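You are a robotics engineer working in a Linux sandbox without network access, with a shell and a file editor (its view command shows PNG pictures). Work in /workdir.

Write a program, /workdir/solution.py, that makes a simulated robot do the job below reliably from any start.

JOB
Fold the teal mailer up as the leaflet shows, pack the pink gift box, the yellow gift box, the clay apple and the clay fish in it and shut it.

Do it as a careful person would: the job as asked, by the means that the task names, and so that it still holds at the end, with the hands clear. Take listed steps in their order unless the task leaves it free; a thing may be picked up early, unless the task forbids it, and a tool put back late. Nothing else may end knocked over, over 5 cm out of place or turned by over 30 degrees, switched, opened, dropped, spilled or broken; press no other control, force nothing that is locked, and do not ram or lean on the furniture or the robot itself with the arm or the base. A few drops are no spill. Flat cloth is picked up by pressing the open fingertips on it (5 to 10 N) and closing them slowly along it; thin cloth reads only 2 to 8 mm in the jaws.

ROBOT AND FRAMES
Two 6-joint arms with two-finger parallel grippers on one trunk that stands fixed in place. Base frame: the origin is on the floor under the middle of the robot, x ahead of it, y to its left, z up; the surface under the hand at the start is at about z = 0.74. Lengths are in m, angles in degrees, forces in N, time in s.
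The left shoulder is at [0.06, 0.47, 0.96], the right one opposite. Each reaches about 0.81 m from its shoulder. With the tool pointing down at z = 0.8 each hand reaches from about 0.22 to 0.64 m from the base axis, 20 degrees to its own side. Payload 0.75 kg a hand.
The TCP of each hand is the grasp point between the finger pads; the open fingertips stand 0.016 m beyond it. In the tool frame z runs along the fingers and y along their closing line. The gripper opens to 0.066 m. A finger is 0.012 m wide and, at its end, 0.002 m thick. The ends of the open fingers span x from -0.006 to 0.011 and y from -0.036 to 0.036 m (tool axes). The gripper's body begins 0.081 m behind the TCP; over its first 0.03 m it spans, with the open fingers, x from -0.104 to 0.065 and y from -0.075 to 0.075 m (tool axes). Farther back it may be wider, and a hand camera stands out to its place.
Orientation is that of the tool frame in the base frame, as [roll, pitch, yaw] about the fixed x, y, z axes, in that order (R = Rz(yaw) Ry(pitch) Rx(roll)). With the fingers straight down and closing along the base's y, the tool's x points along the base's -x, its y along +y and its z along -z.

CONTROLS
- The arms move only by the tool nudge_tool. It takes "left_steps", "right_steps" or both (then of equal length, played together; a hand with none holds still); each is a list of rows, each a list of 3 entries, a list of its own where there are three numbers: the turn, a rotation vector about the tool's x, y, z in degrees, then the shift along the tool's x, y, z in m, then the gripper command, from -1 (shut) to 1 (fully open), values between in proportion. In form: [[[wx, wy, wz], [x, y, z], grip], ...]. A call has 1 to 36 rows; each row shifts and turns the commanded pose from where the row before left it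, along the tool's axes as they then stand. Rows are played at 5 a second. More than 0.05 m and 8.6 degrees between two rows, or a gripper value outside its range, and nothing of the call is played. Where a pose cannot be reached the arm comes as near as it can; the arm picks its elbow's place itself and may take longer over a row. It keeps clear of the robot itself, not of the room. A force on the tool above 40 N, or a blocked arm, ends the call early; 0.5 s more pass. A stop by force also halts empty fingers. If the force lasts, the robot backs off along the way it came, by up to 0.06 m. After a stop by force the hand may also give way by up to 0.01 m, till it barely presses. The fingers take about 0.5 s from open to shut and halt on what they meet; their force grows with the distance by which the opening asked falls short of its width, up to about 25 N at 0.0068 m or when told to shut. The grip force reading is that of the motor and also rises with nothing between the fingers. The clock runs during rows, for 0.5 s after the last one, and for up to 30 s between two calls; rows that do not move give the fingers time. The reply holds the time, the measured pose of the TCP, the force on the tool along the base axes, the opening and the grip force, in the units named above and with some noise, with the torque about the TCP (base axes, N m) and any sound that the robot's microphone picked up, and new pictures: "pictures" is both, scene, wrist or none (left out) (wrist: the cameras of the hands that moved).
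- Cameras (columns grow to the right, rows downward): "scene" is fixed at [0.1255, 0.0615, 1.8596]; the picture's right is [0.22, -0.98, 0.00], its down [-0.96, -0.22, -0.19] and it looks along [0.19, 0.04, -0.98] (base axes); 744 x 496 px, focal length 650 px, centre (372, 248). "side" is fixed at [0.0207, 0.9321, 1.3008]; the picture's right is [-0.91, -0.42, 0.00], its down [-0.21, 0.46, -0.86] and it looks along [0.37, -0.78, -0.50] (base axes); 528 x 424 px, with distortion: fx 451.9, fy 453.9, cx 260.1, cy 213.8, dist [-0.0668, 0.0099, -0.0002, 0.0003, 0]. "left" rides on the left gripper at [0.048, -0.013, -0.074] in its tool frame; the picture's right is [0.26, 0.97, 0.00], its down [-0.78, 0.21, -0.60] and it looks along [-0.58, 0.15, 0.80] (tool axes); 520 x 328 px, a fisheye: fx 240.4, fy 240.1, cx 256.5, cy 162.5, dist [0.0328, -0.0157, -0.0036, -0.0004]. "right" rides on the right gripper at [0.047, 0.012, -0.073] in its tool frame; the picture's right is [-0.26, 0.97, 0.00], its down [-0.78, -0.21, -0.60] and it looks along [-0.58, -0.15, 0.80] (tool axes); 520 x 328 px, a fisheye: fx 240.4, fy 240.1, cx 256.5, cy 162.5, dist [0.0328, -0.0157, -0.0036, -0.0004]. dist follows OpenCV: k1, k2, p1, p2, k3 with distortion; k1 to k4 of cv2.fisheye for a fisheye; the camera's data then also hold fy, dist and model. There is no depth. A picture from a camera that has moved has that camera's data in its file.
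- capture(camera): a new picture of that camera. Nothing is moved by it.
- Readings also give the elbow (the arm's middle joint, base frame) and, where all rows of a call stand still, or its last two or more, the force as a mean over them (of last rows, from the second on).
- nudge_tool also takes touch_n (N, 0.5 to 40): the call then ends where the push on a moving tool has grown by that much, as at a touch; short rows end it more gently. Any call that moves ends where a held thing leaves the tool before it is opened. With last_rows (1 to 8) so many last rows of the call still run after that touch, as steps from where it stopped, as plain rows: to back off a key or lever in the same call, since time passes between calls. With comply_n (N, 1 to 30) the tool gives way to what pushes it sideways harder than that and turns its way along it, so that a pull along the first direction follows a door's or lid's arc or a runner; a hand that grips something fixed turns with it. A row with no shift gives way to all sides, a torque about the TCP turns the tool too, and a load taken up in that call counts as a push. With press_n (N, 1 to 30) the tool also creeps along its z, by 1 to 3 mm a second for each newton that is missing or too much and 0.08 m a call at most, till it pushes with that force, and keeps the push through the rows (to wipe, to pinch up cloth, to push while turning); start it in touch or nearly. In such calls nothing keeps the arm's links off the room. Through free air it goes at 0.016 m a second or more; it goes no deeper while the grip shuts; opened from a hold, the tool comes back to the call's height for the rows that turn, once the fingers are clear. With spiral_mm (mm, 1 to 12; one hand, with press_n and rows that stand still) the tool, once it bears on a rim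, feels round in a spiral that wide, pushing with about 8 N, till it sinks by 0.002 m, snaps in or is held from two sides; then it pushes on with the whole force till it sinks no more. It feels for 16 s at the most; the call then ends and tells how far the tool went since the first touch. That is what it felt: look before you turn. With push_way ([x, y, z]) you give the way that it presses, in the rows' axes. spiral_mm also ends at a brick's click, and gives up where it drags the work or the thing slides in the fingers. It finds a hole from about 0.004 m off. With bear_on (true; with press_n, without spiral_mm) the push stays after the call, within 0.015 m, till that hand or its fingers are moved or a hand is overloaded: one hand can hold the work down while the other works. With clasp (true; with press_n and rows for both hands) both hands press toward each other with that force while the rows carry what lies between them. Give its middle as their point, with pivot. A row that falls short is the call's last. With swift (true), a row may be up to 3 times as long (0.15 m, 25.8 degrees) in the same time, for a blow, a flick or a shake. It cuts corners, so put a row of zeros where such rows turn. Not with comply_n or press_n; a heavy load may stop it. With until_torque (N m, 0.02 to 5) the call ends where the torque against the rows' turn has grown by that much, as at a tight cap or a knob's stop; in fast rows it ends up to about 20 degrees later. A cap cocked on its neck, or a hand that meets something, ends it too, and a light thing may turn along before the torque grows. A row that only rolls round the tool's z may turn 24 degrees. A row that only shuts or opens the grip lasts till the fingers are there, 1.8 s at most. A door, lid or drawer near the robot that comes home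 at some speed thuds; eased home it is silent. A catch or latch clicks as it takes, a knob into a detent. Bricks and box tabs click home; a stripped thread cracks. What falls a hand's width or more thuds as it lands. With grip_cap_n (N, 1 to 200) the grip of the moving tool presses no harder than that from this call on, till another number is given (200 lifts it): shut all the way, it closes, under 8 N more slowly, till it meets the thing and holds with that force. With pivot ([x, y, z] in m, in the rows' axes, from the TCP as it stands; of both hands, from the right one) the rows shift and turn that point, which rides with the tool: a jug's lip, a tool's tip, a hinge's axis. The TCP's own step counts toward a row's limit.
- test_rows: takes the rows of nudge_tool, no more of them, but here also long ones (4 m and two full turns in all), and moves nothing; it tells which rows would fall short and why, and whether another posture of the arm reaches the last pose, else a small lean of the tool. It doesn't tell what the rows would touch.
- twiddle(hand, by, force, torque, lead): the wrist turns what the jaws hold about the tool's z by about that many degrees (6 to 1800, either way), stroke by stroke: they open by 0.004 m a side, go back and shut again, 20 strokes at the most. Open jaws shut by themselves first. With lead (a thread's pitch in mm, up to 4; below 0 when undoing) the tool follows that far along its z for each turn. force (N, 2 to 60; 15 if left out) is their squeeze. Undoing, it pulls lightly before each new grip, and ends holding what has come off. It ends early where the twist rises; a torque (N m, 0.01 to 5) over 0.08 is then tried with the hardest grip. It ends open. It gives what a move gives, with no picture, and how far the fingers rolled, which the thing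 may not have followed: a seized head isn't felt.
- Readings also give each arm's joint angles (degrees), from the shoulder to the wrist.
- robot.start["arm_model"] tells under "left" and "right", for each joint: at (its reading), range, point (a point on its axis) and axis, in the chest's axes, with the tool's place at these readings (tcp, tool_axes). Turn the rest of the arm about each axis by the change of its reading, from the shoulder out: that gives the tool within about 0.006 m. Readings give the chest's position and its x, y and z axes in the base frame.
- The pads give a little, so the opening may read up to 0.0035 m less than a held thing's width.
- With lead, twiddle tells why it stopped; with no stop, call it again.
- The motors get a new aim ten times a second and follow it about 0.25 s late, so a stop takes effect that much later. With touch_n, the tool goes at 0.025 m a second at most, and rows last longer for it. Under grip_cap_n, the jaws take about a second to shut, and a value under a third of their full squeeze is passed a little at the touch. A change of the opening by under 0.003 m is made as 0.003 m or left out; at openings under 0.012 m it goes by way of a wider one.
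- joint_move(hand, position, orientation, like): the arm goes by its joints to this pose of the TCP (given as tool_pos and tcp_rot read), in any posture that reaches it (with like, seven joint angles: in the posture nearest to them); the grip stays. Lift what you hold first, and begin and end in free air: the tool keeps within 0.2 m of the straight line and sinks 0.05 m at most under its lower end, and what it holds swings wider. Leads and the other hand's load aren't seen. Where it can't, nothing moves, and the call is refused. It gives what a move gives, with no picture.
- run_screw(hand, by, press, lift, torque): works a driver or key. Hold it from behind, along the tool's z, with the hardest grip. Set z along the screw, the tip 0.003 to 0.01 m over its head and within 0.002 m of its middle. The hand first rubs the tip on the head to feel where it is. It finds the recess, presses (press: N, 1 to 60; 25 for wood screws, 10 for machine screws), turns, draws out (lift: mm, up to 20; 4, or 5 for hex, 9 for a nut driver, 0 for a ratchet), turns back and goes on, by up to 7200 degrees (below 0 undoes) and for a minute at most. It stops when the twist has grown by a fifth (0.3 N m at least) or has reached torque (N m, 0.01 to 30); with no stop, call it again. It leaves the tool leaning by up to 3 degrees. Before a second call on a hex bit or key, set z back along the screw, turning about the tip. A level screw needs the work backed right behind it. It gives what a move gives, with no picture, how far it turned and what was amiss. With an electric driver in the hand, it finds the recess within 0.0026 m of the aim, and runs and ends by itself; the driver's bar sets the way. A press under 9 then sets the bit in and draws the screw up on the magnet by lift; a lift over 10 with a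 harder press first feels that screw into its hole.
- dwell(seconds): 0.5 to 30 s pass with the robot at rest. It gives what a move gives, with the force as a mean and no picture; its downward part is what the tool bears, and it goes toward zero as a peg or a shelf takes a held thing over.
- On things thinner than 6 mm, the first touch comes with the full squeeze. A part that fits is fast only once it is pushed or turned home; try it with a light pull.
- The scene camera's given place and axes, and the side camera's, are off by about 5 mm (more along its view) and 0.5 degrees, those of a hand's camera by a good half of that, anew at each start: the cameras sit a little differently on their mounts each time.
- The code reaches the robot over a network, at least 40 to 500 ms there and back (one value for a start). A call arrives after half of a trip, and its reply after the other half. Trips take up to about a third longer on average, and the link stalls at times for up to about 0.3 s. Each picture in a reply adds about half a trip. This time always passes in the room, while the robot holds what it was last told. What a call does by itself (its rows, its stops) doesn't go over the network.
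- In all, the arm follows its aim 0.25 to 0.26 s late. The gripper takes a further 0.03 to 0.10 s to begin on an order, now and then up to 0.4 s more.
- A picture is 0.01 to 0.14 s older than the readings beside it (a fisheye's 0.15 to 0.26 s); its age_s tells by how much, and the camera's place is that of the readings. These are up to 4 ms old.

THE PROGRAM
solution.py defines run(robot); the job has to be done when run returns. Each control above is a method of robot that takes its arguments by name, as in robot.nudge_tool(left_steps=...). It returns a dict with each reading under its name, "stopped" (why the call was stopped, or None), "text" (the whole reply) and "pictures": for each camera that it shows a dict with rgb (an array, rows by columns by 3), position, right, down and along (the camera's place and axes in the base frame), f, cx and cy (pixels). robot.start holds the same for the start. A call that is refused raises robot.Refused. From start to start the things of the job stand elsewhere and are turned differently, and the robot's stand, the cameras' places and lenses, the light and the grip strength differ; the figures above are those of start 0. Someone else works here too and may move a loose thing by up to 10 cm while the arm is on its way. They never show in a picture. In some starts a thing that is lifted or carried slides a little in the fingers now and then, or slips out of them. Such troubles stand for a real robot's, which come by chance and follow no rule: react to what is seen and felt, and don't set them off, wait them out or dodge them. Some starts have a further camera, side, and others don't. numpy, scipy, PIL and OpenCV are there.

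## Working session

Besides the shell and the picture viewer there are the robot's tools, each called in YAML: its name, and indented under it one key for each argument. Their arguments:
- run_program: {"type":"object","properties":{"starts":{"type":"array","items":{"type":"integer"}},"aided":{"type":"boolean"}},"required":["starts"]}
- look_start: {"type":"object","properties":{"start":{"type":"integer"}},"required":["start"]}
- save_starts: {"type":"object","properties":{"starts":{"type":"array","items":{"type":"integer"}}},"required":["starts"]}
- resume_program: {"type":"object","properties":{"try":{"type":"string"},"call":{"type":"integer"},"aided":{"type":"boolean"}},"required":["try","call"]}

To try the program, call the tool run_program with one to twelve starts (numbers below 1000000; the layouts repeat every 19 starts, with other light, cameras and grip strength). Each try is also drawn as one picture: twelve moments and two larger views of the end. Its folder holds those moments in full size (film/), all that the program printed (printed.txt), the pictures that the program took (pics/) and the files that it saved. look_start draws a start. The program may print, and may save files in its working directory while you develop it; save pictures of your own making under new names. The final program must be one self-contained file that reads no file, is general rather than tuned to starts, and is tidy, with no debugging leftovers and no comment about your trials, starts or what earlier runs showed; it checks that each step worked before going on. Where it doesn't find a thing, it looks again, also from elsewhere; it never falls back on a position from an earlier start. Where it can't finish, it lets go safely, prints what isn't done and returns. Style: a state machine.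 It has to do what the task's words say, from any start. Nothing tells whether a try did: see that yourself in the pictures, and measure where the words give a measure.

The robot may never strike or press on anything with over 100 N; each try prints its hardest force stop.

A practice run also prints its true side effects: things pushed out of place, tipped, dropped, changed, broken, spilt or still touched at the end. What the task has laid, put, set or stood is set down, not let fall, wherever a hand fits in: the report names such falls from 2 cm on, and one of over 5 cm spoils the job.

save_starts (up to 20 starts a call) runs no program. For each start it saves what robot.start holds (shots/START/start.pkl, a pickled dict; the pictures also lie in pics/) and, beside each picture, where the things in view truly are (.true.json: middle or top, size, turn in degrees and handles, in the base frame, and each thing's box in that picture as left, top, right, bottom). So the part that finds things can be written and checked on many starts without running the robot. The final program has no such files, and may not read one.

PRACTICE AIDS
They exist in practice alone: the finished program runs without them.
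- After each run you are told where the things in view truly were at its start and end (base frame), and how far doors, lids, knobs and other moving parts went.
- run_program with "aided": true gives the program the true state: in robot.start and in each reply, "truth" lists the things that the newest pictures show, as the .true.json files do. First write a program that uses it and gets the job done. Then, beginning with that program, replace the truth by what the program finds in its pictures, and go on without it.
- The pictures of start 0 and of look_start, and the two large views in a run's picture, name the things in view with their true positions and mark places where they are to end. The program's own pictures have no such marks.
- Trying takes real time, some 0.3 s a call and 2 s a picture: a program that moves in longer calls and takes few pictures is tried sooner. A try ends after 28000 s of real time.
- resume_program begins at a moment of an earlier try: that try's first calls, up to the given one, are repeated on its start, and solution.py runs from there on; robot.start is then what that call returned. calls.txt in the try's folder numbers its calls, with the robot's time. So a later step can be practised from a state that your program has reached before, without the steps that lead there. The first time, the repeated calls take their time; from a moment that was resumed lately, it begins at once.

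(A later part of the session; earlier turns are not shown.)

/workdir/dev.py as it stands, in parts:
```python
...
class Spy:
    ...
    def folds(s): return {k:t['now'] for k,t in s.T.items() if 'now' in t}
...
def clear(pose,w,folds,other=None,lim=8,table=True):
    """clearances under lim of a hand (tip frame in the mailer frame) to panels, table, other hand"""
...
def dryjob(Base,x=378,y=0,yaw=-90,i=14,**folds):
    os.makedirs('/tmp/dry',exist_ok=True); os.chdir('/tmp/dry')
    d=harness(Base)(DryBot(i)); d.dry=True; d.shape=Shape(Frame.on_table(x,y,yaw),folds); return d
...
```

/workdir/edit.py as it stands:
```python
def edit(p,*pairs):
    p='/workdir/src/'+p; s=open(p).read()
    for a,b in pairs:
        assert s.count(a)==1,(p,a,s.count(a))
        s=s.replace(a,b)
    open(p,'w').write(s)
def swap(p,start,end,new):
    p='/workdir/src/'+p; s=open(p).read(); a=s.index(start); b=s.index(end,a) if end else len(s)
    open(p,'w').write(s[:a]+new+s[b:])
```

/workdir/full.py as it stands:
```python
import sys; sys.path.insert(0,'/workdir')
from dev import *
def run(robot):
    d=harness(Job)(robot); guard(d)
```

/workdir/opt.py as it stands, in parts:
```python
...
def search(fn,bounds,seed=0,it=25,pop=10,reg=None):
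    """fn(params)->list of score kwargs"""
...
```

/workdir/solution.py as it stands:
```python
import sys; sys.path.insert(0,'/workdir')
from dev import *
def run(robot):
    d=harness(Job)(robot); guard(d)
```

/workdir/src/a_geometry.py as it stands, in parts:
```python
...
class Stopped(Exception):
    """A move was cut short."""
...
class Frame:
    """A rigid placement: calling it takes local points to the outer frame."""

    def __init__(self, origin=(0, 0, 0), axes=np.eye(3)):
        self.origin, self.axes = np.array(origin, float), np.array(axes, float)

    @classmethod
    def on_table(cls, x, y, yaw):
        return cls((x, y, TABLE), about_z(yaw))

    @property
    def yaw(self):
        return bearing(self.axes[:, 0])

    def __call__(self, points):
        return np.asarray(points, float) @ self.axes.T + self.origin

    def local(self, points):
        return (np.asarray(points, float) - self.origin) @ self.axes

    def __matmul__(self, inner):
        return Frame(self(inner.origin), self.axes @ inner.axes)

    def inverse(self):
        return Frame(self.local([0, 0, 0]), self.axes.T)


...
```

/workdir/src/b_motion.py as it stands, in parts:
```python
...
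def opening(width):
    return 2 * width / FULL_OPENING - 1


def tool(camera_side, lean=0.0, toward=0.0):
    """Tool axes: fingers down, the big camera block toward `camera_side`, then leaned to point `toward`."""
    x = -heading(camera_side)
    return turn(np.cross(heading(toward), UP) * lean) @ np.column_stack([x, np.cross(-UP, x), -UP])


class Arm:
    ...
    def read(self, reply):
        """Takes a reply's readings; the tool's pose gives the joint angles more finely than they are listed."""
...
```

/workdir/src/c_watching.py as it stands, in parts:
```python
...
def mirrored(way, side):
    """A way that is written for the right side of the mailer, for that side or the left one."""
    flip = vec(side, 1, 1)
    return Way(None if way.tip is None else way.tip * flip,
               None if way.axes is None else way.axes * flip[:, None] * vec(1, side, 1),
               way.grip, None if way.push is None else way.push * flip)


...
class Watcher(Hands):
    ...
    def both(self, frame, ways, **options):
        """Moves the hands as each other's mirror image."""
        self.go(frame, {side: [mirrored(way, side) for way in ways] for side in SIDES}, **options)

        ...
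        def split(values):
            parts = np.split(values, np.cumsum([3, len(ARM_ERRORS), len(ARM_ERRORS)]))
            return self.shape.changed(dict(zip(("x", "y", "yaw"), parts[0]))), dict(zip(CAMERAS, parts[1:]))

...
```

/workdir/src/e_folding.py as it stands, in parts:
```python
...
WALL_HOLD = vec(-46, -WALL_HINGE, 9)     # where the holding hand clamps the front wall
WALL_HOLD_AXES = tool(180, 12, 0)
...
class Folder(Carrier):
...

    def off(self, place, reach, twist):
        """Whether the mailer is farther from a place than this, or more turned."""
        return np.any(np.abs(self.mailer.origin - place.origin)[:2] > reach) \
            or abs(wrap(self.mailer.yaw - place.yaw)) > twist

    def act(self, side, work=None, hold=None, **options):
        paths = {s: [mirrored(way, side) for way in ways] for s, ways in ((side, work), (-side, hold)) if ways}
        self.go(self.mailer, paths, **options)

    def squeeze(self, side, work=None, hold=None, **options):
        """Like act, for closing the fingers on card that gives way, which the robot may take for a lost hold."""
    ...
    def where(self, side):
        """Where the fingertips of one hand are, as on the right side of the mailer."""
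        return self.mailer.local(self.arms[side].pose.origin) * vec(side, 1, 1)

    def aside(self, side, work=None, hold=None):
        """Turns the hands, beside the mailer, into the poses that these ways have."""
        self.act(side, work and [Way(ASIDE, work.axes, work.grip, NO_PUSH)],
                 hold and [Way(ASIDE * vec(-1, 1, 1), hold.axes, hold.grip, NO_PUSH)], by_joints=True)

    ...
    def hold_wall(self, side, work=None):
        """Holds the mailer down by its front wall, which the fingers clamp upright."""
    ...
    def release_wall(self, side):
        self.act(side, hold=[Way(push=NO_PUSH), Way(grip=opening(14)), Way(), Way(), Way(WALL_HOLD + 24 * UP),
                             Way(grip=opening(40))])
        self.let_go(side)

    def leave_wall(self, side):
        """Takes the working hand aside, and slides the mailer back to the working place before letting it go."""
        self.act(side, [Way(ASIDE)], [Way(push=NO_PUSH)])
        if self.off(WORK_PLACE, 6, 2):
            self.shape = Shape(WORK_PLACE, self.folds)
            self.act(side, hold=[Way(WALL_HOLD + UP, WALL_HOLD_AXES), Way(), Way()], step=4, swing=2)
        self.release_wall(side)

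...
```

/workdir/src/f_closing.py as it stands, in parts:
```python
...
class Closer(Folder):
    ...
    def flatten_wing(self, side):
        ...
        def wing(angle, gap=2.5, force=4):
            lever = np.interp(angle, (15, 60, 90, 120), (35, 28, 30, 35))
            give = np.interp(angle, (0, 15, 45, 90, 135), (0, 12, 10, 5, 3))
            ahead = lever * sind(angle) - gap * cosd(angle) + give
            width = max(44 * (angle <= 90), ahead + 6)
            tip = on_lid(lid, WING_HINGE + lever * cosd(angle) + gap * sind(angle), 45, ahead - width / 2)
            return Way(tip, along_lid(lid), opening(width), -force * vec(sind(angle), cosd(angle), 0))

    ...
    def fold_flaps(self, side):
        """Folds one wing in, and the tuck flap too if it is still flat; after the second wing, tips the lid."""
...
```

```bash
cd /workdir; awk '$1>=489 && $1<=615 || /^PRINT/' runs/096_start310/log.txt | grep -v "TRUE\|LOOK" | cut -c1-170 | head -120
```

```text
PRINT pack was interrupted: the pink gift box is not where it was
490 ===== ('fold_flaps', 1) t=1181
491 hold_wall:102 L[-241,-20,128] e[-1,0,-2] F[0,-2,-2] w61  
492 hold_wall:103 L[-48,-65,99] e[-2,0,-1] F[-3,-3,-1] w61  
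493 hold_wall:104 L[-47,-58,32] e[-1,1,-1] F[-1,-1,0] w61  
494 hold_wall:105 L[-47,-57,33] e[-1,2,0] F[-2,-2,0] w12  
495 hold_wall:106 L[-47,-57,9] e[-1,2,0] F[-5,-4,0] w12  
496 hold_wall:107 L[-46,-57,10] e[0,2,1] F[-2,-3,0] w2  
497 hold_wall:108 L[-47,-57,10] e[-1,2,1] F[-1,0,20] w2  
498 bend_tuck:43 R[237,-19,131] e[-3,1,1] F[0,1,-1] w59  
499 bend_tuck:44 R[43,72,204] e[1,1,-2] F[1,-5,1] w59  
500 bend_tuck:45 R[43,72,204] e[1,1,-1] F[2,-5,1] w2  
501 bend_tuck:46 R[43,40,167] e[1,0,0] F[2,-4,1] w2  
503 bend_tuck:48 R[42,44,190] e[0,1,-1] F[-1,0,0] w2  
504 bend_tuck:49 R[43,44,191] e[1,2,0] F[0,-2,1] w24  
505 bend_tuck:50 R[239,-20,131] e[-1,0,1] F[0,-1,0] w24  
506 flatten_wi:65 R[241,-19,130] e[1,1,0] F[1,2,-1] w43  
507 flatten_wi:66 R[118,113,101] e[1,1,-1] F[1,0,0] w43  
508 flatten_wi:67 R[107,58,104] e[2,1,-2] F[3,4,-3] w42  
509 flatten_wi:68 R[93,62,107] e[9,11,0] F[4,3,-1] w42  
510 flatten_wi:69 R[74,72,108] e[15,20,1] F[4,2,0] w35  
511 flatten_wi:70 R[55,69,105] e[7,7,-3] F[2,0,-1] w0  
513 free_wing:76 R[56,70,108] e[8,11,0] F[0,4,-2] w22  
514 free_wing:77 R[103,59,113] e[3,3,0] F[0,1,-1] w34  
515 free_wing:78 R[239,-20,132] e[-1,0,2] F[0,0,0] w34  
516 leave_wall:117 R[239,-20,132] e[-1,0,2] F[-1,0,0] w34 L[-47,-58,9] e[-1,1,0] F[0,0,0] w2  
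517 release_wa:111 L[-48,-57,31] e[-2,2,-2] F[-1,0,-1] w40  
518 release_wa:113 L[-239,-20,131] e[1,0,1] F[1,3,-1] w40  
520 fold_flaps:171 R[232,-29,224] e[2,1,-1] F[0,-1,0] w66 L[-229,-31,225] e[1,-1,0] F[1,0,-2] w64  
523 fold_flaps:171 R[237,86,148] e[2,1,-2] F[0,3,-1] w66 L[-235,85,152] e[0,0,2] F[0,1,0] w64  
526 fold_flaps:171 R[241,-29,180] e[1,1,0] F[0,4,0] w66 L[-239,-29,181] e[1,1,1] F[0,2,-1] w64  
529 ===== ('fold_flaps', 1) t=1280
530 hold_wall:102 L[-241,-20,130] e[-1,0,0] F[0,-1,-1] w61  
531 hold_wall:103 L[-49,-64,100] e[-3,1,0] F[-2,-1,-1] w61  
532 hold_wall:104 L[-47,-58,32] e[-1,1,-1] F[-1,-1,0] w61  
533 hold_wall:105 L[-47,-57,33] e[-1,2,0] F[2,1,-1] w12  
534 hold_wall:106 L[-47,-57,9] e[-1,2,0] F[3,2,-1] w12  
535 hold_wall:107 L[-48,-57,8] e[-2,2,-1] F[-1,0,0] w2  
536 hold_wall:108 L[-48,-57,8] e[-2,2,-1] F[3,2,20] w2  
537 flatten_wi:65 R[238,-22,131] e[-2,-2,1] F[0,-1,1] w44  
538 flatten_wi:66 R[118,107,108] e[1,1,0] F[-1,2,-1] w44  
539 flatten_wi:67 R[104,48,103] e[-1,-3,-2] F[0,4,-4] w44  
540 flatten_wi:68 R[84,45,105] e[-1,-1,1] F[3,0,0] w44  
541 flatten_wi:69 R[63,53,107] e[4,6,2] F[1,2,-2] w35  
542 flatten_wi:70 R[54,60,105] e[6,4,-2] F[1,2,-3] w5  
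544 free_wing:76 R[51,56,107] e[3,3,-1] F[0,2,-2] w22  
545 free_wing:77 R[101,52,113] e[1,1,1] F[0,0,0] w35  
546 free_wing:78 R[239,-20,132] e[-1,0,2] F[0,0,-2] w35  
547 leave_wall:117 R[239,-20,132] e[-1,0,2] F[-1,0,-1] w35 L[-49,-56,8] e[-3,3,-1] F[2,2,0] w2  
548 release_wa:111 L[-49,-56,32] e[-3,3,-1] F[1,0,0] w40  
549 release_wa:113 L[-240,-19,131] e[0,1,1] F[2,3,1] w40  
551 fold_flaps:171 R[231,-30,225] e[1,0,0] F[1,1,0] w64 L[-229,-30,226] e[1,0,1] F[1,-1,-2] w64  
554 fold_flaps:171 R[237,85,150] e[2,0,0] F[1,-8,1] w64 L[-235,87,152] e[0,2,2] F[-2,-8,0] w64  
557 fold_flaps:171 R[240,-29,178] e[0,1,-2] F[-1,3,-2] w64 L[-241,-30,179] e[-1,0,-1] F[1,4,-2] w64  
560 ===== ('fold_flaps', -1) t=1360
561 hold_wall:102 R[243,-20,129] e[3,0,-1] F[1,-2,-3] w62  
562 hold_wall:103 R[48,-64,100] e[2,1,0] F[2,-2,-1] w62  
563 hold_wall:104 R[42,-59,40] e[-4,0,7] F[0,-3,4] w62  
564 hold_wall:105 R[44,-54,41] e[-2,5,8] F[0,0,5] w13  
565 hold_wall:106 R[32,-53,35] e[-14,6,26] F[3,-6,18] w13  
566 hold_wall:107 R[32,-53,35] e[-14,6,26] F[2,-5,18] w9  
567 hold_wall:108 R[32,-53,33] e[-14,6,24] F[2,-6,35] w8  
568 flatten_wi:65 L[-239,-19,131] e[1,1,1] F[0,1,-1] w43  
569 flatten_wi:66 L[-117,110,105] e[0,0,0] F[0,0,-1] w43  
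570 flatten_wi:67 L[-114,63,104] e[-9,9,-2] F[-4,7,-3] w44  
571 flatten_wi:68 L[-102,70,108] e[-18,22,2] F[-7,4,0] w44  
572 flatten_wi:69 L[-83,78,110] e[-24,28,4] F[-7,3,-1] w35  
573 flatten_wi:70 L[-75,75,104] e[0,0,0] F[2,5,-4] w0 ['stopped in row 4 (right hand): the force on the tool passed its limit at 42 N (the readings are from after the sto
PRINT fold_flaps was interrupted: stopped in row 4 (right hand): the force on the tool passed its limit at 42 N (the readings are from after the stop); the commanded pose
574 withdraw:120 R[337,-28,31] e[-1,0,1] F[2,3,-2] w20 L[467,81,106] e[0,0,2] F[5,-2,-7] w14  
575 withdraw:126 R[333,-43,102] e[-1,2,3] F[5,7,0] w20  
576 withdraw:126 R[333,-44,128] e[-1,1,3] F[-1,-1,-1] w20  
577 withdraw:126 L[463,147,135] e[0,-1,8] F[-1,1,-2] w14  
578 withdraw:126 L[463,147,135] e[0,-1,8] F[-2,0,-2] w14  
580 recover:131 R[229,-30,231] e[-1,0,6] F[0,-1,1] w64 L[-231,-32,233] e[-1,-2,8] F[0,1,-1] w66  
585 recover:131 R[236,83,147] e[1,-2,-3] F[2,-7,-2] w64 L[-236,86,150] e[-1,1,0] F[-1,-9,0] w66  
588 recover:131 R[240,-30,181] e[0,0,1] F[0,4,0] w64 L[-239,-29,178] e[1,1,-2] F[0,4,-2] w66  
591 ===== ('raise_lid', 1) t=1426
592 flatten_wi:65 R[239,-21,130] e[-1,-1,0] F[-1,-1,-1] w44  
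593 flatten_wi:66 R[116,94,115] e[-1,-1,-2] F[1,-6,0] w44  
594 flatten_wi:67 R[92,31,98] e[-13,-10,-4] F[0,4,-2] w44  
595 flatten_wi:68 R[74,29,98] e[-10,-8,-3] F[-1,0,-2] w44  
596 flatten_wi:69 R[59,40,100] e[0,3,-1] F[0,2,-2] w36  
597 flatten_wi:70 R[50,47,102] e[2,1,-3] F[0,1,-2] w4  
599 swing_lid:85 R[51,82,100] e[3,1,-3] F[0,1,4] w4  
601 swing_lid:87 R[51,66,104] e[3,1,-4] F[-1,6,1] w4  
602 free_wing:76 R[51,63,103] e[3,1,-5] F[-1,8,-3] w22  
603 free_wing:77 R[100,57,108] e[0,-3,-6] F[0,5,-4] w34  
604 free_wing:78 R[241,-20,128] e[1,0,-2] F[0,0,-1] w34  
605 raise_lid:95 R[235,83,147] e[0,-2,-3] F[0,0,1] w66 L[-235,84,148] e[0,-1,-2] F[0,-6,-1] w66  
608 raise_lid:95 R[240,-29,179] e[0,1,-1] F[-1,3,-2] w66 L[-238,-30,179] e[2,0,-1] F[1,3,-2] w66  
611 ===== ('fold_flaps', -1) t=1482
612 hold_wall:102 R[241,-21,129] e[1,-1,-1] F[1,0,-1] w60  
613 hold_wall:103 R[46,-67,99] e[0,-2,-1] F[1,-1,-1] w60  
614 hold_wall:104 R[46,-61,33] e[0,-2,0] F[3,-4,0] w60  
615 hold_wall:105 R[47,-61,33] e[1,-2,0] F[2,-2,0] w12  
```

```bash
cd /workdir; cat > t42.py <<'P'
"""per fold_flaps state: lid before, holder's descent, wing push, result"""
import glob,re,sys
for pat in sys.argv[1:]:
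  for r in sorted(glob.glob('/workdir/runs/%s_*'%pat)):
    L=open(r+'/log.txt',errors='ignore').read().split('\n'); S=[k for k,l in enumerate(L) if '=====' in l]
    for a,b in zip(S,S[1:]):
        if 'fold_flaps' not in L[a]: continue
        look=[l for l in L[:a] if 'LOOK' in l][-1]; g=lambda k,l:(re.search(r' %s=(-?\d+)'%k,l) or [0,'0'])[1]
        hw=[re.search(r'e\[[^]]*\]',l)[0] for l in L[a:b] if 'hold_wall' in l and 'e[' in l]
        fw=[l for l in L[a:b] if 'flatten_wi' in l and 'e[' in l]; after=[l for l in L[a:b] if 'LOOK' in l][-1]
        print(r[-8:],L[a].split(', ')[1].split(')')[0].rjust(2),'K%s L%s T%s'%(g('K',look),g('L',look),g('T',look)),'hold',hw[2],hw[-1],'wing',*[re.search(r'e\[[^]]*\]',l)[0] for l in fw[2:5]],fw[-1].split(' w')[-1][:2],'->L%s'%g('L',after),'rw',g('rw',after),'lw',g('lw',after))
P
python3 t42.py 095 096 | sort -k2,2 -s | cut -c1-150
```

```text
start264  1 K88 L0 T0 hold e[-1,0,0] e[1,2,1] wing e[-2,-3,-3] e[-2,0,-2] e[4,6,-2] 5  ->L0 rw 106 lw 0
start300  1 K87 L0 T0 hold e[-1,2,-2] e[-2,2,-1] wing e[0,-2,-2] e[-2,-2,0] e[4,6,1] 6  ->L0 rw 107 lw 0
start301  1 K87 L0 T0 hold e[-1,-1,0] e[-1,1,1] wing e[0,-2,-4] e[0,-1,-3] e[5,7,-2] 6  ->L-3 rw 107 lw 0
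start302  1 K88 L-3 T0 hold e[-1,1,-3] e[0,3,0] wing e[0,-2,-3] e[0,0,-2] e[5,7,0] 5  ->L-4 rw 106 lw 0
start303  1 K87 L-3 T0 hold e[-1,3,-1] e[-1,3,-1] wing e[2,0,-3] e[1,-1,-3] e[7,7,-2] 5  ->L-3 rw 105 lw 0
start304  1 K88 L-3 T0 hold e[-1,0,0] e[0,1,0] wing e[0,-3,-4] e[1,-1,-2] e[5,8,-1] 5  ->L-4 rw 107 lw 0
start305  1 K87 L-2 T0 hold e[-2,0,-3] e[-1,1,-1] wing e[0,-1,-3] e[0,-1,-2] e[6,6,-1] 5  ->L-4 rw 106 lw 0
start306  1 K87 L-3 T-2 hold e[-1,2,1] e[-2,4,0] wing e[-2,-2,-4] e[-1,2,-1] e[5,10,2] 5  ->L-2 rw 105 lw 0
start307  1 K88 L-4 T0 hold e[-1,4,-1] e[-1,4,1] wing e[0,-4,-3] e[1,-1,-2] e[5,7,0] 5  ->L-3 rw 106 lw 0
start308  1 K86 L0 T0 hold e[-1,-2,-1] e[-2,0,-2] wing e[-1,-2,-2] e[-1,0,-2] e[5,7,0] 5  ->L-2 rw 106 lw 0
start309  1 K88 L-3 T0 hold e[0,-1,0] e[0,0,0] wing e[-2,1,-1] e[-2,2,0] e[5,9,2] 6  ->L-4 rw 104 lw 0
start262  1 K91 L-4 T0 hold e[0,1,-3] e[0,2,-1] wing e[-1,-2,-1] e[5,5,-3] e[10,12,-1] 5  ->L-2 rw 106 lw -2
start263  1 K87 L-4 T5 hold e[1,3,1] e[1,3,1] wing e[-2,-1,-1] e[-1,0,-1] e[5,8,0] 6  ->L-7 rw 106 lw 0
start307  1 K88 L-3 T0 hold e[1,-3,-1] e[0,-2,-1] wing e[2,2,-3] e[3,3,-3] e[9,10,-1] 5  ->L-3 rw 106 lw 0
start310  1 K87 L-2 T-2 hold e[-1,1,-1] e[-1,2,1] wing e[2,1,-2] e[9,11,0] e[15,20,1] 0  ->L5 rw 20 lw 0
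start310  1 K88 L5 T54 hold e[-1,1,-1] e[-2,2,-1] wing e[-1,-3,-2] e[-1,-1,1] e[4,6,2] 5  ->L0 rw 106 lw 0
start311  1 K87 L-3 T0 hold e[-2,1,-2] e[-1,2,0] wing e[-1,-2,-3] e[-1,1,-1] e[5,9,1] 6  ->L-2 rw 103 lw 0
start312  1 K87 L-2 T0 hold e[0,4,1] e[-1,4,2] wing e[-1,-1,-2] e[-1,1,-1] e[4,8,0] 5  ->L0 rw 109 lw 0
start313  1 K88 L0 T0 hold e[-1,0,-1] e[0,0,-1] wing e[-2,-4,-3] e[-2,-2,-1] e[3,5,0] 5  ->L-3 rw 108 lw 0
start314  1 K87 L-6 T0 hold e[-2,1,-1] e[-2,1,-2] wing e[-2,-1,-2] e[0,0,-1] e[6,9,0] 5  ->L-6 rw 103 lw 0
start264 -1 K89 L0 T60 hold e[-1,1,-3] e[0,2,-3] wing e[3,-2,0] e[2,-2,-1] e[-3,3,0] 5  ->L22 rw 105 lw 107
start300 -1 K89 L0 T60 hold e[2,-1,-2] e[2,2,-1] wing e[1,-1,0] e[2,-1,0] e[-3,6,1] 6  ->L23 rw 107 lw 105
start301 -1 K89 L-3 T61 hold e[0,-1,0] e[1,0,-1] wing e[4,-3,0] e[3,-2,0] e[-2,5,2] 6  ->L22 rw 108 lw 105
start302 -1 K89 L-4 T58 hold e[2,1,-2] e[2,2,0] wing e[2,-1,0] e[2,-2,0] e[-4,7,1] 6  ->L23 rw 106 lw 105
start303 -1 K88 L-3 T60 hold e[3,-2,-2] e[2,1,-1] wing e[2,-1,1] e[3,0,1] e[-3,9,3] 6  ->L22 rw 105 lw 104
start304 -1 K89 L-4 T60 hold e[2,1,-1] e[1,2,0] wing e[3,-4,-1] e[3,-1,0] e[-2,4,2] 6  ->L24 rw 106 lw 103
start305 -1 K89 L-4 T60 hold e[0,-2,-1] e[0,-2,-2] wing e[3,-2,-1] e[1,-2,-1] e[-4,6,0] 6  ->L23 rw 106 lw 106
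start306 -1 K89 L-2 T59 hold e[-1,2,0] e[-1,2,0] wing e[4,-1,1] e[6,0,1] e[-3,8,3] 5  ->L21 rw 105 lw 107
start307 -1 K89 L-3 T60 hold e[3,-2,-2] e[3,0,-3] wing e[2,-1,0] e[1,-1,0] e[-4,7,1] 7  ->L22 rw 106 lw 109
start308 -1 K88 L-2 T61 hold e[1,2,0] e[1,1,1] wing e[2,-1,0] e[0,-1,0] e[-5,6,1] 6  ->L22 rw 106 lw 105
start309 -1 K89 L-4 T61 hold e[-3,3,0] e[-4,4,3] wing e[4,-5,-1] e[4,-4,1] e[-2,1,2] 6  ->L23 rw 104 lw 106
start262 -1 K89 L-2 T59 hold e[0,3,-2] e[2,4,-1] wing e[2,-2,0] e[3,-1,0] e[-4,4,0] 6  ->L24 rw 106 lw 104
start263 -1 K89 L-7 T61 hold e[2,1,-1] e[2,2,1] wing e[4,-2,0] e[3,-1,3] e[-3,7,5] 6  ->L22 rw 107 lw 105
start307 -1 K88 L-3 T61 hold e[4,0,-2] e[3,2,-2] wing e[1,-2,-1] e[1,-2,0] e[-2,2,2] 6  ->L21 rw 105 lw 105
start310 -1 K89 L0 T56 hold e[-4,0,7] e[-14,6,24] wing e[-9,9,-2] e[-18,22,2] e[-24,28,4] 0  ->L17 rw 106 lw 12
start310 -1 K89 L0 T49 hold e[0,-2,0] e[2,0,-1] wing e[2,-1,1] e[3,-2,1] e[-1,5,1] 6  ->L21 rw 105 lw 108
start311 -1 K88 L-2 T58 hold e[-1,1,2] e[-2,1,1] wing e[1,-1,1] e[4,-1,2] e[-3,7,2] 7  ->L21 rw 104 lw 111
start312 -1 K89 L0 T60 hold e[1,1,0] e[2,3,-1] wing e[2,0,2] e[2,1,2] e[-3,9,4] 5  ->L23 rw 109 lw 103
start313 -1 K89 L-3 T62 hold e[1,0,-2] e[1,1,-2] wing e[3,-1,2] e[3,-1,3] e[-2,5,3] 6  ->L22 rw 108 lw 105
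start314 -1 K88 L-6 T61 hold e[-1,2,-2] e[-2,3,-1] wing e[3,-2,-1] e[1,0,1] e[-4,8,2] 5  ->L23 rw 103 lw 105
```

```bash
cd /workdir; cat > t43.py <<'P'
from dev import *
base={**{f"{n} {p}":90 for n in SIDES.values() for p in("outer","top","inner","front ear","back ear")},'front':90,'back':88}
for u in (46,25,10):
  for L in (-3,1,5):
    o=[]
    for z,v,w in ((100,-65,60),(70,-64,60),(33,-59,12),(9,-59,2)):
        way=mirrored(Way(vec(-u,v,z),WALL_HOLD_AXES),-1)
        c=clear(Frame(way.tip,way.axes),w,{**base,'lid':L,'tuck':56,'right wing':103},lim=14,table=False)
        o.append('z%d: %s'%(z,' '.join(x for x in c.split() if not x.startswith('fin'))))
    print(u,L,' | '.join(o))
P
python3 t43.py
```

```text
46 -3 z100:  | z70: rail/rw:8 | z33: rail/rw:0 rail2/rw:7 | z9: rail/rw:1 rail2/rw:6
46 1 z100: rail/T:8 rail2/T:12 | z70: rail/rw:8 | z33: rail/rw:-4 rail2/rw:5 | z9: rail/rw:-3 rail2/rw:5
46 5 z100: rail/T:-2 rail2/T:6 | z70: rail/rw:8 rail2/T:9 rail/T:13 | z33: rail/rw:-6 rail2/rw:5 | z9: rail/rw:-6 rail2/rw:6
25 -3 z100:  | z70: rail/rw:8 rail2/rw:11 | z33: rail/rw:-0 rail2/rw:1 | z9: rail2/rw:-0 rail/rw:2
25 1 z100: rail/T:8 rail2/T:8 | z70: rail/rw:5 rail2/T:11 rail2/rw:12 | z33: rail/rw:-4 rail2/rw:-4 | z9: rail2/rw:-4 rail/rw:-1
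25 5 z100: rail/T:-2 rail2/T:-1 | z70: rail/rw:6 rail2/T:6 rail2/rw:11 rail/T:13 | z33: rail2/rw:-10 rail/rw:-6 | z9: rail2/rw:-8 rail/rw:-4
10 -3 z100:  | z70: rail/rw:7 rail2/rw:9 | z33: rail2/rw:2 rail/rw:3 | z9: rail2/rw:0 rail/rw:4
10 1 z100: rail/T:8 rail2/T:8 | z70: rail/rw:6 rail2/rw:9 rail2/T:10 | z33: rail2/rw:-1 rail/rw:3 | z9: rail2/rw:-1 rail/rw:3
10 5 z100: rail/T:-2 rail2/T:-2 | z70: rail2/T:6 rail/rw:7 rail2/rw:9 rail/T:13 | z33: rail2/rw:-1 rail/rw:3 | z9: rail2/rw:-1 rail/rw:3
```

```bash
cd /workdir; grep -A22 "def flatten_wing" bak/91/f_closing.py; python3 t42.py 086 091 084| sort -k2,2 -s | cut -c1-150 | awk '{print $1,$2,$3,$4,$7,$10,$11,$12,$13,$14,$16,$18}'
```

```text
_start21 1 K87 L-4 e[-1,1,-2] e[-1,-2,-3] e[-1,1,-1] e[3,5,1] 5 ->L-6 105 0
_start22 1 K88 L0 e[-2,-1,-2] e[-3,-3,-2] e[-2,0,1] e[0,4,3] 6 ->L-2 106 0
_start23 1 K87 L0 e[-2,1,-1] e[-2,-1,-2] e[1,-1,0] e[2,5,2] 6 ->L-3 106 0
_start24 1 K87 L-2 e[-1,0,-2] e[-2,-3,-2] e[0,0,-2] e[4,5,0] 5 ->L0 105 0
_start25 1 K87 L-5 e[-1,3,0] e[-2,-3,-3] e[-1,-1,-1] e[4,5,2] 7 ->L-6 106 0
_start26 1 K87 L-2 e[0,-2,-1] e[-1,-3,-3] e[-2,1,0] e[3,7,1] 6 ->L-5 106 0
_start27 1 K87 L0 e[0,0,-2] e[-2,-2,0] e[-1,0,1] e[3,4,3] 5 ->L-4 107 0
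_start28 1 K88 L-3 e[-1,1,0] e[-1,-1,-3] e[-2,1,-1] e[3,6,2] 6 ->L-4 107 0
_start29 1 K87 L-2 e[-3,0,-1] e[-2,-4,-3] e[-1,-1,0] e[2,4,2] 6 ->L-3 106 0
_start30 1 K87 L0 e[1,0,0] e[-1,-3,-3] e[0,-2,-2] e[4,3,0] 5 ->L-3 108 0
start201 1 K85 L0 e[-1,0,0] e[0,-3,-1] e[-1,1,-1] e[3,6,1] 5 ->L-3 104 0
start220 1 K87 L0 e[-2,-2,-2] e[-3,-4,-4] e[-3,-2,-1] e[1,2,-1] 6 ->L-2 106 0
start242 1 K87 L-4 e[-4,0,-2] e[-2,-3,-3] e[-2,0,-3] e[2,4,-1] 6 ->L-5 106 0
start247 1 K87 L0 e[0,1,0] e[-1,-4,-3] e[0,-2,-1] e[2,3,-1] 5 ->L-2 107 0
start255 1 K87 L-3 e[-1,1,-2] e[-1,-2,-3] e[-2,-1,-2] e[3,4,-1] 5 ->L-6 108 0
start262 1 K84 L3 e[-1,-1,-3] e[-1,-2,-1] e[-1,-3,-1] e[1,2,-1] 7 ->L0 105 0
_start21 -1 K88 L-6 e[2,1,-2] e[3,-3,0] e[4,-3,1] e[0,3,3] 6 ->L23 105 104
_start22 -1 K88 L-2 e[-1,0,1] e[4,-2,0] e[3,-2,1] e[-1,3,3] 6 ->L23 106 105
_start23 -1 K89 L-3 e[2,-1,0] e[3,-2,0] e[3,-2,0] e[0,2,2] 6 ->L21 106 106
_start24 -1 K88 L0 e[1,0,-1] e[3,-1,-1] e[4,-3,-1] e[1,3,1] 6 ->L23 105 105
_start25 -1 K88 L-6 e[0,-1,0] e[3,-1,2] e[3,-1,2] e[-1,3,4] 6 ->L21 106 105
_start26 -1 K89 L-5 e[-1,1,-1] e[3,-3,0] e[4,-4,0] e[0,2,2] 6 ->L22 106 108
_start27 -1 K89 L-4 e[0,0,-1] e[3,-3,-1] e[4,-3,-1] e[-1,3,1] 6 ->L23 107 105
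_start28 -1 K88 L-4 e[-1,1,0] e[2,-4,-1] e[3,-3,0] e[-1,2,1] 6 ->L23 106 104
_start29 -1 K88 L-3 e[1,2,0] e[3,-1,1] e[2,-1,0] e[0,4,0] 6 ->L23 106 105
_start30 -1 K89 L-3 e[1,-3,-2] e[4,-3,1] e[4,-2,2] e[0,2,4] 6 ->L22 109 105
start201 -1 K88 L-3 e[1,1,-1] e[3,-3,-2] e[3,-2,-1] e[-1,3,1] 6 ->L23 104 104
start220 -1 K88 L-2 e[0,1,0] e[3,-3,-3] e[2,-3,-2] e[0,2,0] 6 ->L22 105 105
start242 -1 K89 L-5 e[0,2,0] e[3,-3,0] e[4,-3,1] e[-1,3,3] 6 ->L21 106 106
start247 -1 K89 L-2 e[2,-3,-3] e[4,-3,1] e[5,-2,2] e[1,3,3] 6 ->L22 107 104
start255 -1 K89 L-6 e[2,0,-3] e[2,-1,-2] e[2,-2,-2] e[0,4,0] 6 ->L23 108 106
start262 -1 K89 L0 e[1,1,-1] e[4,-4,-1] e[3,-3,0] e[-1,4,2] 2 ->L25 105 17grep: bak/91/f_closing.py: No such file or directory
Traceback (most recent call last):
  File "/workdir/t42.py", line 11, in <module>
    print(r[-8:],L[a].split(', ')[1].split(')')[0].rjust(2),'K%s L%s T%s'%(g('K',look),g('L',look),g('T',look)),'hold',hw[2],hw[-1],'wing',*[re.search(r'e\[[^]]*\]',l)[0] for l in fw[2:5]],fw[-1].split(' w')[-1][:2],'->L%s'%g('L',after),'rw',g('rw',after),'lw',g('lw',after))
                                                                                                                                                                                             ~~^^^^
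IndexError: list index out of range
```

```bash
cd /workdir; ls bak; grep -A20 "def flatten_wing" bak/86/f_closing.py; grep -n "WALL_HOLD" src/*.py | cut -c1-170
```

```text
71
76
79
80
81
82
83
84
85
86
87
93
94
95
96
    def flatten_wing(self, side):
        """Pushes one wing round with a finger, and pinches it flat against the lid."""
        lid = self.folds["lid"]

        def wing(angle, gap=2.5, force=4):
            give = np.interp(angle, (0, 15, 45, 90, 135, 150), (0, 13, 15, 11, 5, 3))
            ahead = 35 * sind(angle) - gap * cosd(angle) + give
            width = max(44 * (angle <= 90), ahead + 6)
            tip = on_lid(lid, WING_HINGE + 35 * cosd(angle) + gap * sind(angle), 45, ahead - width / 2)
            return Way(tip, along_lid(lid), opening(width), -force * vec(sind(angle), cosd(angle), 0))

        start = wing(0, 26, 0)
        self.aside(side, start)
        self.act(side, [start._replace(tip=start.tip + vec(50, 0, 0)), start])
        self.act(side, [wing(0, force=0), wing(15), wing(30), wing(45)], step=6)
        self.act(side, [wing(angle) for angle in (60, 75, 90)], step=6)
        self.squeeze(side, [wing(angle) for angle in (105, 120, 135)], step=5)
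        self.squeeze(side, [wing(150, force=0), Way(on_lid(lid, 48, 47, 2), grip=SHUT)] + [Way()] * 3, step=5)
        self.wait(10)

    def free_wing(self, side, lid):
src/e_folding.py:7:WALL_HOLD = vec(-46, -WALL_HINGE, 9)     # where the holding hand clamps the front wall
src/e_folding.py:8:WALL_HOLD_AXES = tool(180, 12, 0)
src/e_folding.py:101:        holding = Way(WALL_HOLD + vec(0, -6, 91), WALL_HOLD_AXES, opening(60))
src/e_folding.py:104:        self.act(side, work, [Way(WALL_HOLD + vec(0, -4, 31)), Way(WALL_HOLD + 24 * UP)], step=20)
src/e_folding.py:106:        self.squeeze(side, hold=[Way(WALL_HOLD)], step=8)
src/e_folding.py:111:        self.act(side, hold=[Way(push=NO_PUSH), Way(grip=opening(14)), Way(), Way(), Way(WALL_HOLD + 24 * UP),
src/e_folding.py:120:            self.act(side, hold=[Way(WALL_HOLD + UP, WALL_HOLD_AXES), Way(), Way()], step=4, swing=2)
src/e_folding.py:247:        self.act(side, [flat(250, 40), flat(240, 14)], [Way(push=NO_PUSH), Way(WALL_HOLD + 40 * UP)], step=8)
src/e_folding.py:249:        self.act(side, hold=[Way(WALL_HOLD)], step=6)
```

```bash
cd /workdir; grep -c "self.clamp" src/e_folding.py; python3 - <<'P'
from edit import *
s=open('/workdir/src/e_folding.py').read()
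if 'self.clamp' not in s:
    edit('e_folding.py',("WALL_HOLD = vec(-46, -WALL_HINGE, 9)     # where the holding hand clamps the front wall\nWALL_HOLD_AXES = tool(180, 12, 0)\n","CLAMPING = Way(vec(-110, -68, 100), tool(180, 12, 0), opening(60))               # on the way to the front wall\n"),
    ("""        holding = Way(WALL_HOLD + vec(0, -6, 91), WALL_HOLD_AXES, opening(60))
        self.aside(side, work and work[0], holding)
        self.act(side, hold=[holding])
""","""        self.aside(side, work and work[0], CLAMPING)
        self.act(side, hold=[CLAMPING, Way(WALL_HOLD + vec(0, -9, 91))])
"""),("WALL_HOLD + UP, WALL_HOLD_AXES","WALL_HOLD + UP, CLAMPING.axes"),
    ('''    def off(self, place, reach, twist):
''','''    @property
    def clamp(self):
        """Where the holding hand clamps the front wall: toward its own side, but clear of a wing that is folded in."""
        folded = max(self.folds[f"{name} wing"] for name in SIDES.values()) > 45
        return vec(0 if folded else -46, -WALL_HINGE, 9)

    def off(self, place, reach, twist):
'''))
    s=open('/workdir/src/e_folding.py').read().replace('WALL_HOLD','self.clamp'); open('/workdir/src/e_folding.py','w').write(s)
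    edit('f_closing.py',("""            lever = np.interp(angle, (15, 60, 90, 120), (35, 28, 30, 35))
            give = np.interp(angle, (0, 15, 45, 90, 135), (0, 12, 10, 5, 3))
""","""            lever = np.interp(angle, (15, 60, 120), (35, 32, 35))
            give = np.interp(angle, (0, 15, 45, 90, 135), (0, 13, 13, 8, 4))
"""))
P
sed -n 1,12p src/e_folding.py; grep -n "clamp" src/*.py | cut -c1-170
cat > t44.py <<'P'
from dev import *
base={**{f"{n} {p}":90 for n in SIDES.values() for p in("outer","top","inner","front ear","back ear")},'front':90,'back':89}
for x,y,yaw,L in((390,0,-90,0),(400,25,-82,3),(378,-25,-98,-4)):
    print('----',x,y,yaw,L)
    d=dryjob(Job,x,y,yaw,**base,lid=L,tuck=60,**{'right wing':104}); d.both(d.stance,[WATCHING],by_joints=True); d.latched={1,-1}; d.fold_flaps(-1)
print('---- ears')
d=dryjob(Job,398,0,-87,front=85,back=82,lid=14); d.both(d.stance,[WATCHING],by_joints=True); d.hold_wall(1); d.leave_wall(1); d.hold_wall(-1); d.leave_wall(-1)
P
python3 t44.py 2>&1 | sed -E 's/[LR].fin[+-]1\/(B|F):-[012]@[0-9]* ?//g' | grep -E -- '@|Error|Trouble|----|Stopped' | grep -v "^flatten_wi:6[789]\|^free_w\|^swing" | cut -c1-200
```

```text
0


# ---------------------------------------------------------------- folding

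NEAR_PLACE = Frame.on_table(383, -92, -90)   # here the flat lid stays clear of the leaflet
WORK_PLACE = Frame.on_table(390, 0, -90)     # here the hands stay clear of the robot's stand
CLAMPING = Way(vec(-110, -68, 100), tool(180, 12, 0), opening(60))               # on the way to the front wall
BASE_HOLD = Way(vec(5, -20, 4), tool(0, 36, 0), opening(50))
FRONT_HOLD = Way(vec(10, -86, 4), to_front(5) @ tool(0, 22, 0), opening(24))     # presses the flat front wall down


def finger_at(point, axes, width, toward, push=NO_PUSH):
src/e_folding.py:55:    def clamp(self):
src/e_folding.py:56:        """Where the holding hand clamps the front wall: toward its own side, but clear of a wing that is folded in."""
src/e_folding.py:105:        """Holds the mailer down by its front wall, which the fingers clamp upright."""
src/e_folding.py:107:        self.act(side, hold=[CLAMPING, Way(self.clamp + vec(0, -9, 91))])
src/e_folding.py:108:        self.act(side, work, [Way(self.clamp + vec(0, -4, 31)), Way(self.clamp + 24 * UP)], step=20)
src/e_folding.py:110:        self.squeeze(side, hold=[Way(self.clamp)], step=8)
src/e_folding.py:115:        self.act(side, hold=[Way(push=NO_PUSH), Way(grip=opening(14)), Way(), Way(), Way(self.clamp + 24 * UP),
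src/e_folding.py:124:            self.act(side, hold=[Way(self.clamp + UP, CLAMPING.axes), Way(), Way()], step=4, swing=2)
src/e_folding.py:251:        self.act(side, [flat(250, 40), flat(240, 14)], [Way(push=NO_PUSH), Way(self.clamp + 40 * UP)], step=8)
src/e_folding.py:253:        self.act(side, hold=[Way(self.clamp)], step=6)
---- 390 0 -90 0
hold_wall:110 R.rail2/rw:7@2 [4] [57, 45, 79, 9, 46, 142]
hold_wall:111 R.rail2/rw:7@0 [4] [57, 45, 79, 9, 46, 142]
hold_wall:112 R.rail2/rw:7@0 [5] [57, 45, 79, 9, 46, 142]
flatten_wi:65 R.rail2/rw:7@0 [15] [4, 27, 129, 86, 74, 27]
flatten_wi:66 R.rail2/rw:7@0 [9] [18, 47, 90, 91, 66, 47]
flatten_wi:70 L.fin+1/lw:-2@6 L.fin-1/lw:-2@7 L.root+1/lw:-0@6 L.root-1/lw:0@7 L.rail/lw:3@7 L.fish/lw:4@2 R.rail2/rw:7@0 [8] [29, 44, 95, 101, 60, 44]
release_wa:115 L.fin+1/lw:-2@0 L.fin-1/lw:-2@0 L.root+1/lw:-0@0 L.root-1/lw:0@0 L.rail/lw:3@0 L.fish/lw:5@0 R.rail2/rw:7@2 [7] [57, 42, 79, 9, 49, 142]
release_wa:117 L.fin+1/lw:-2@0 L.fin-1/lw:-2@0 L.root+1/lw:-0@0 L.root-1/lw:0@0 L.rail/lw:3@0 R.rail/T:3@3 R.rail2/T:3@3 L.fish/lw:5@0 [13] [31, 10, 114, 13, 51, 113]
---- 400 25 -82 3
hold_wall:107 R.rail/T:1@8 R.rail2/T:1@9 [10] [58, 40, 70, 9, 61, 136]
hold_wall:108 R.rail2/T:-0@1 R.rail/T:1@0 [6] [57, 47, 71, 10, 54, 134]
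hold_wall:110 R.rail2/rw:7@3 [5] [57, 49, 71, 10, 51, 133]
flatten_wi:70 L.fin+1/lw:-2@6 L.fin-1/lw:-2@5 L.root+1/lw:-0@6 L.root-1/lw:0@5 L.rail/lw:3@4 L.fish/lw:4@2 [8] [27, 39, 107, 111, 57, 32]
release_wa:115 L.fin+1/lw:-2@0 L.fin-1/lw:-2@0 L.root+1/lw:-0@0 L.root-1/lw:0@0 L.rail/lw:3@0 L.fish/lw:5@0 [7] [57, 47, 71, 10, 54, 134]
release_wa:117 R.rail2/T:-4@3 R.rail/T:-4@3 L.fin+1/lw:-2@0 L.fin-1/lw:-2@0 L.root+1/lw:-0@0 L.root-1/lw:0@0 L.rail/lw:3@0 L.fish/lw:5@0 [13] [30, 19, 100, 13, 57, 105]
---- 378 -25 -98 -4
hold_wall:110 R.rail2/rw:7@4 [5] [58, 41, 87, 7, 41, 151]
hold_wall:111 R.rail2/rw:7@3 [4] [58, 41, 87, 7, 41, 151]
hold_wall:112 R.rail2/rw:7@2 [5] [58, 41, 87, 7, 41, 151]
flatten_wi:65 R.rail2/rw:7@0 [17] [8, 32, 116, 80, 78, 39]
flatten_wi:66 R.rail2/rw:7@0 [9] [21, 55, 73, 84, 71, 61]
flatten_wi:70 L.fin+1/lw:-2@4 L.fin-1/lw:-2@5 L.root+1/lw:-0@4 L.root-1/lw:0@5 L.rail/lw:3@7 L.fish/lw:4@2 R.rail2/rw:7@0 [8] [31, 50, 82, 92, 64, 57]
release_wa:115 L.fin+1/lw:-2@0 L.fin-1/lw:-2@0 L.root+1/lw:-0@0 L.root-1/lw:0@0 L.rail/lw:3@0 L.fish/lw:5@0 R.rail2/rw:7@4 [7] [58, 39, 87, 7, 44, 152]
release_wa:117 L.fin+1/lw:-2@0 L.fin-1/lw:-2@0 L.root+1/lw:-0@0 L.root-1/lw:0@0 L.rail/lw:3@0 L.fish/lw:5@0 [13] [32, 1, 126, 13, 46, 122]
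---- ears
hold_wall:111 L.fin+1/F:-7@2 [4] [54, 40, 90, 10, 40, 140]
hold_wall:112 L.fin+1/F:-7@0 [5] [54, 40, 90, 10, 40, 140]
leave_wall:121 L.fin+1/F:-7@0 [3] [11, 18, 117, 59, 60, -35] [54, 40, 90, 10, 40, 140]
leave_wall:124 L.fin+1/F:-11@0 [5] [54, 39, 91, 11, 40, 137]
release_wa:115 L.fin+1/F:-7@0 [7] [54, 36, 91, 10, 43, 137]
hold_wall:111 R.fin-1/F:-7@2 [4] [54, 39, 91, 11, 40, 137]
hold_wall:112 R.fin-1/F:-7@1 [5] [54, 39, 91, 11, 40, 137]
leave_wall:121 R.fin-1/F:-7@1 [2] [31, 10, 114, 13, 51, 113] [54, 39, 91, 11, 40, 137]
release_wa:115 R.fin-1/F:-7@0 [7] [54, 36, 91, 10, 43, 137]
```

```bash
cd /workdir; python3 - <<'P'
from edit import *
edit('e_folding.py',("""        self.squeeze(side, hold=[Way(self.clamp)], step=8)
""","""        self.squeeze(side, hold=[Way(self.clamp)], step=8)
        if self.where(-side)[2] > self.clamp[2] + 12:
            raise Stopped("the fingers did not get down the front wall")
"""),("""                             Way(grip=opening(40))])""","""                             Way(grip=opening(40)), Way(self.clamp + vec(0, -7, 36))])"""),
("opening(60))               # on the way","opening(60))              # on the way"))
P
sed -n 104,130p src/e_folding.py; python3 t44.py 2>&1 | sed -E 's/[LR].fin[+-]1\/(B|F):-[0-9]*@[0-9]* ?//g; s/L\.[a-z+0-9-]*\/lw:-?[0-9]*@[0-9]* ?//g; s/R.rail2\/rw:7@[0-9] ?//' | grep -E -- '@|Error|Trouble|----|Stopped' | grep -v "^flatten_wi:6[789]\|^free_w\|^swing" | cut -c1-200
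./bk; cp full.py solution.py
```

```text
    def hold_wall(self, side, work=None):
        """Holds the mailer down by its front wall, which the fingers clamp upright."""
        self.aside(side, work and work[0], CLAMPING)
        self.act(side, hold=[CLAMPING, Way(self.clamp + vec(0, -9, 91))])
        self.act(side, work, [Way(self.clamp + vec(0, -4, 31)), Way(self.clamp + 24 * UP)], step=20)
        self.squeeze(side, hold=[Way(grip=opening(width)) for width in (45, 30, 18, 12)])
        self.squeeze(side, hold=[Way(self.clamp)], step=8)
        if self.where(-side)[2] > self.clamp[2] + 12:
            raise Stopped("the fingers did not get down the front wall")
        self.squeeze(side, hold=[Way(grip=opening(width)) for width in (6, 0, 0)])
        self.act(side, hold=[Way(push=-force * UP) for force in (8, 15, 22, 22)])

    def release_wall(self, side):
        self.act(side, hold=[Way(push=NO_PUSH), Way(grip=opening(14)), Way(), Way(), Way(self.clamp + 24 * UP),
                             Way(grip=opening(40)), Way(self.clamp + vec(0, -7, 36))])
        self.let_go(side)

    def leave_wall(self, side):
        """Takes the working hand aside, and slides the mailer back to the working place before letting it go."""
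        self.act(side, [Way(ASIDE)], [Way(push=NO_PUSH)])
        if self.off(WORK_PLACE, 6, 2):
            self.shape = Shape(WORK_PLACE, self.folds)
            self.act(side, hold=[Way(self.clamp + UP, CLAMPING.axes), Way(), Way()], step=4, swing=2)
        self.release_wall(side)

    def fetch_back(self, side):
        """Brings a mailer with upright walls back to the working place."""
---- 390 0 -90 0
---- 400 25 -82 3
hold_wall:107 R.rail/T:1@8 R.rail2/T:1@9 [10] [58, 40, 70, 9, 61, 136]
hold_wall:108 R.rail2/T:-0@1 R.rail/T:1@0 [6] [57, 47, 71, 10, 54, 134]
release_wa:119 R.rail2/T:1@2 R.rail/T:3@3 [13] [30, 19, 100, 13, 57, 105]
---- 378 -25 -98 -4
---- ears
next run 97
```

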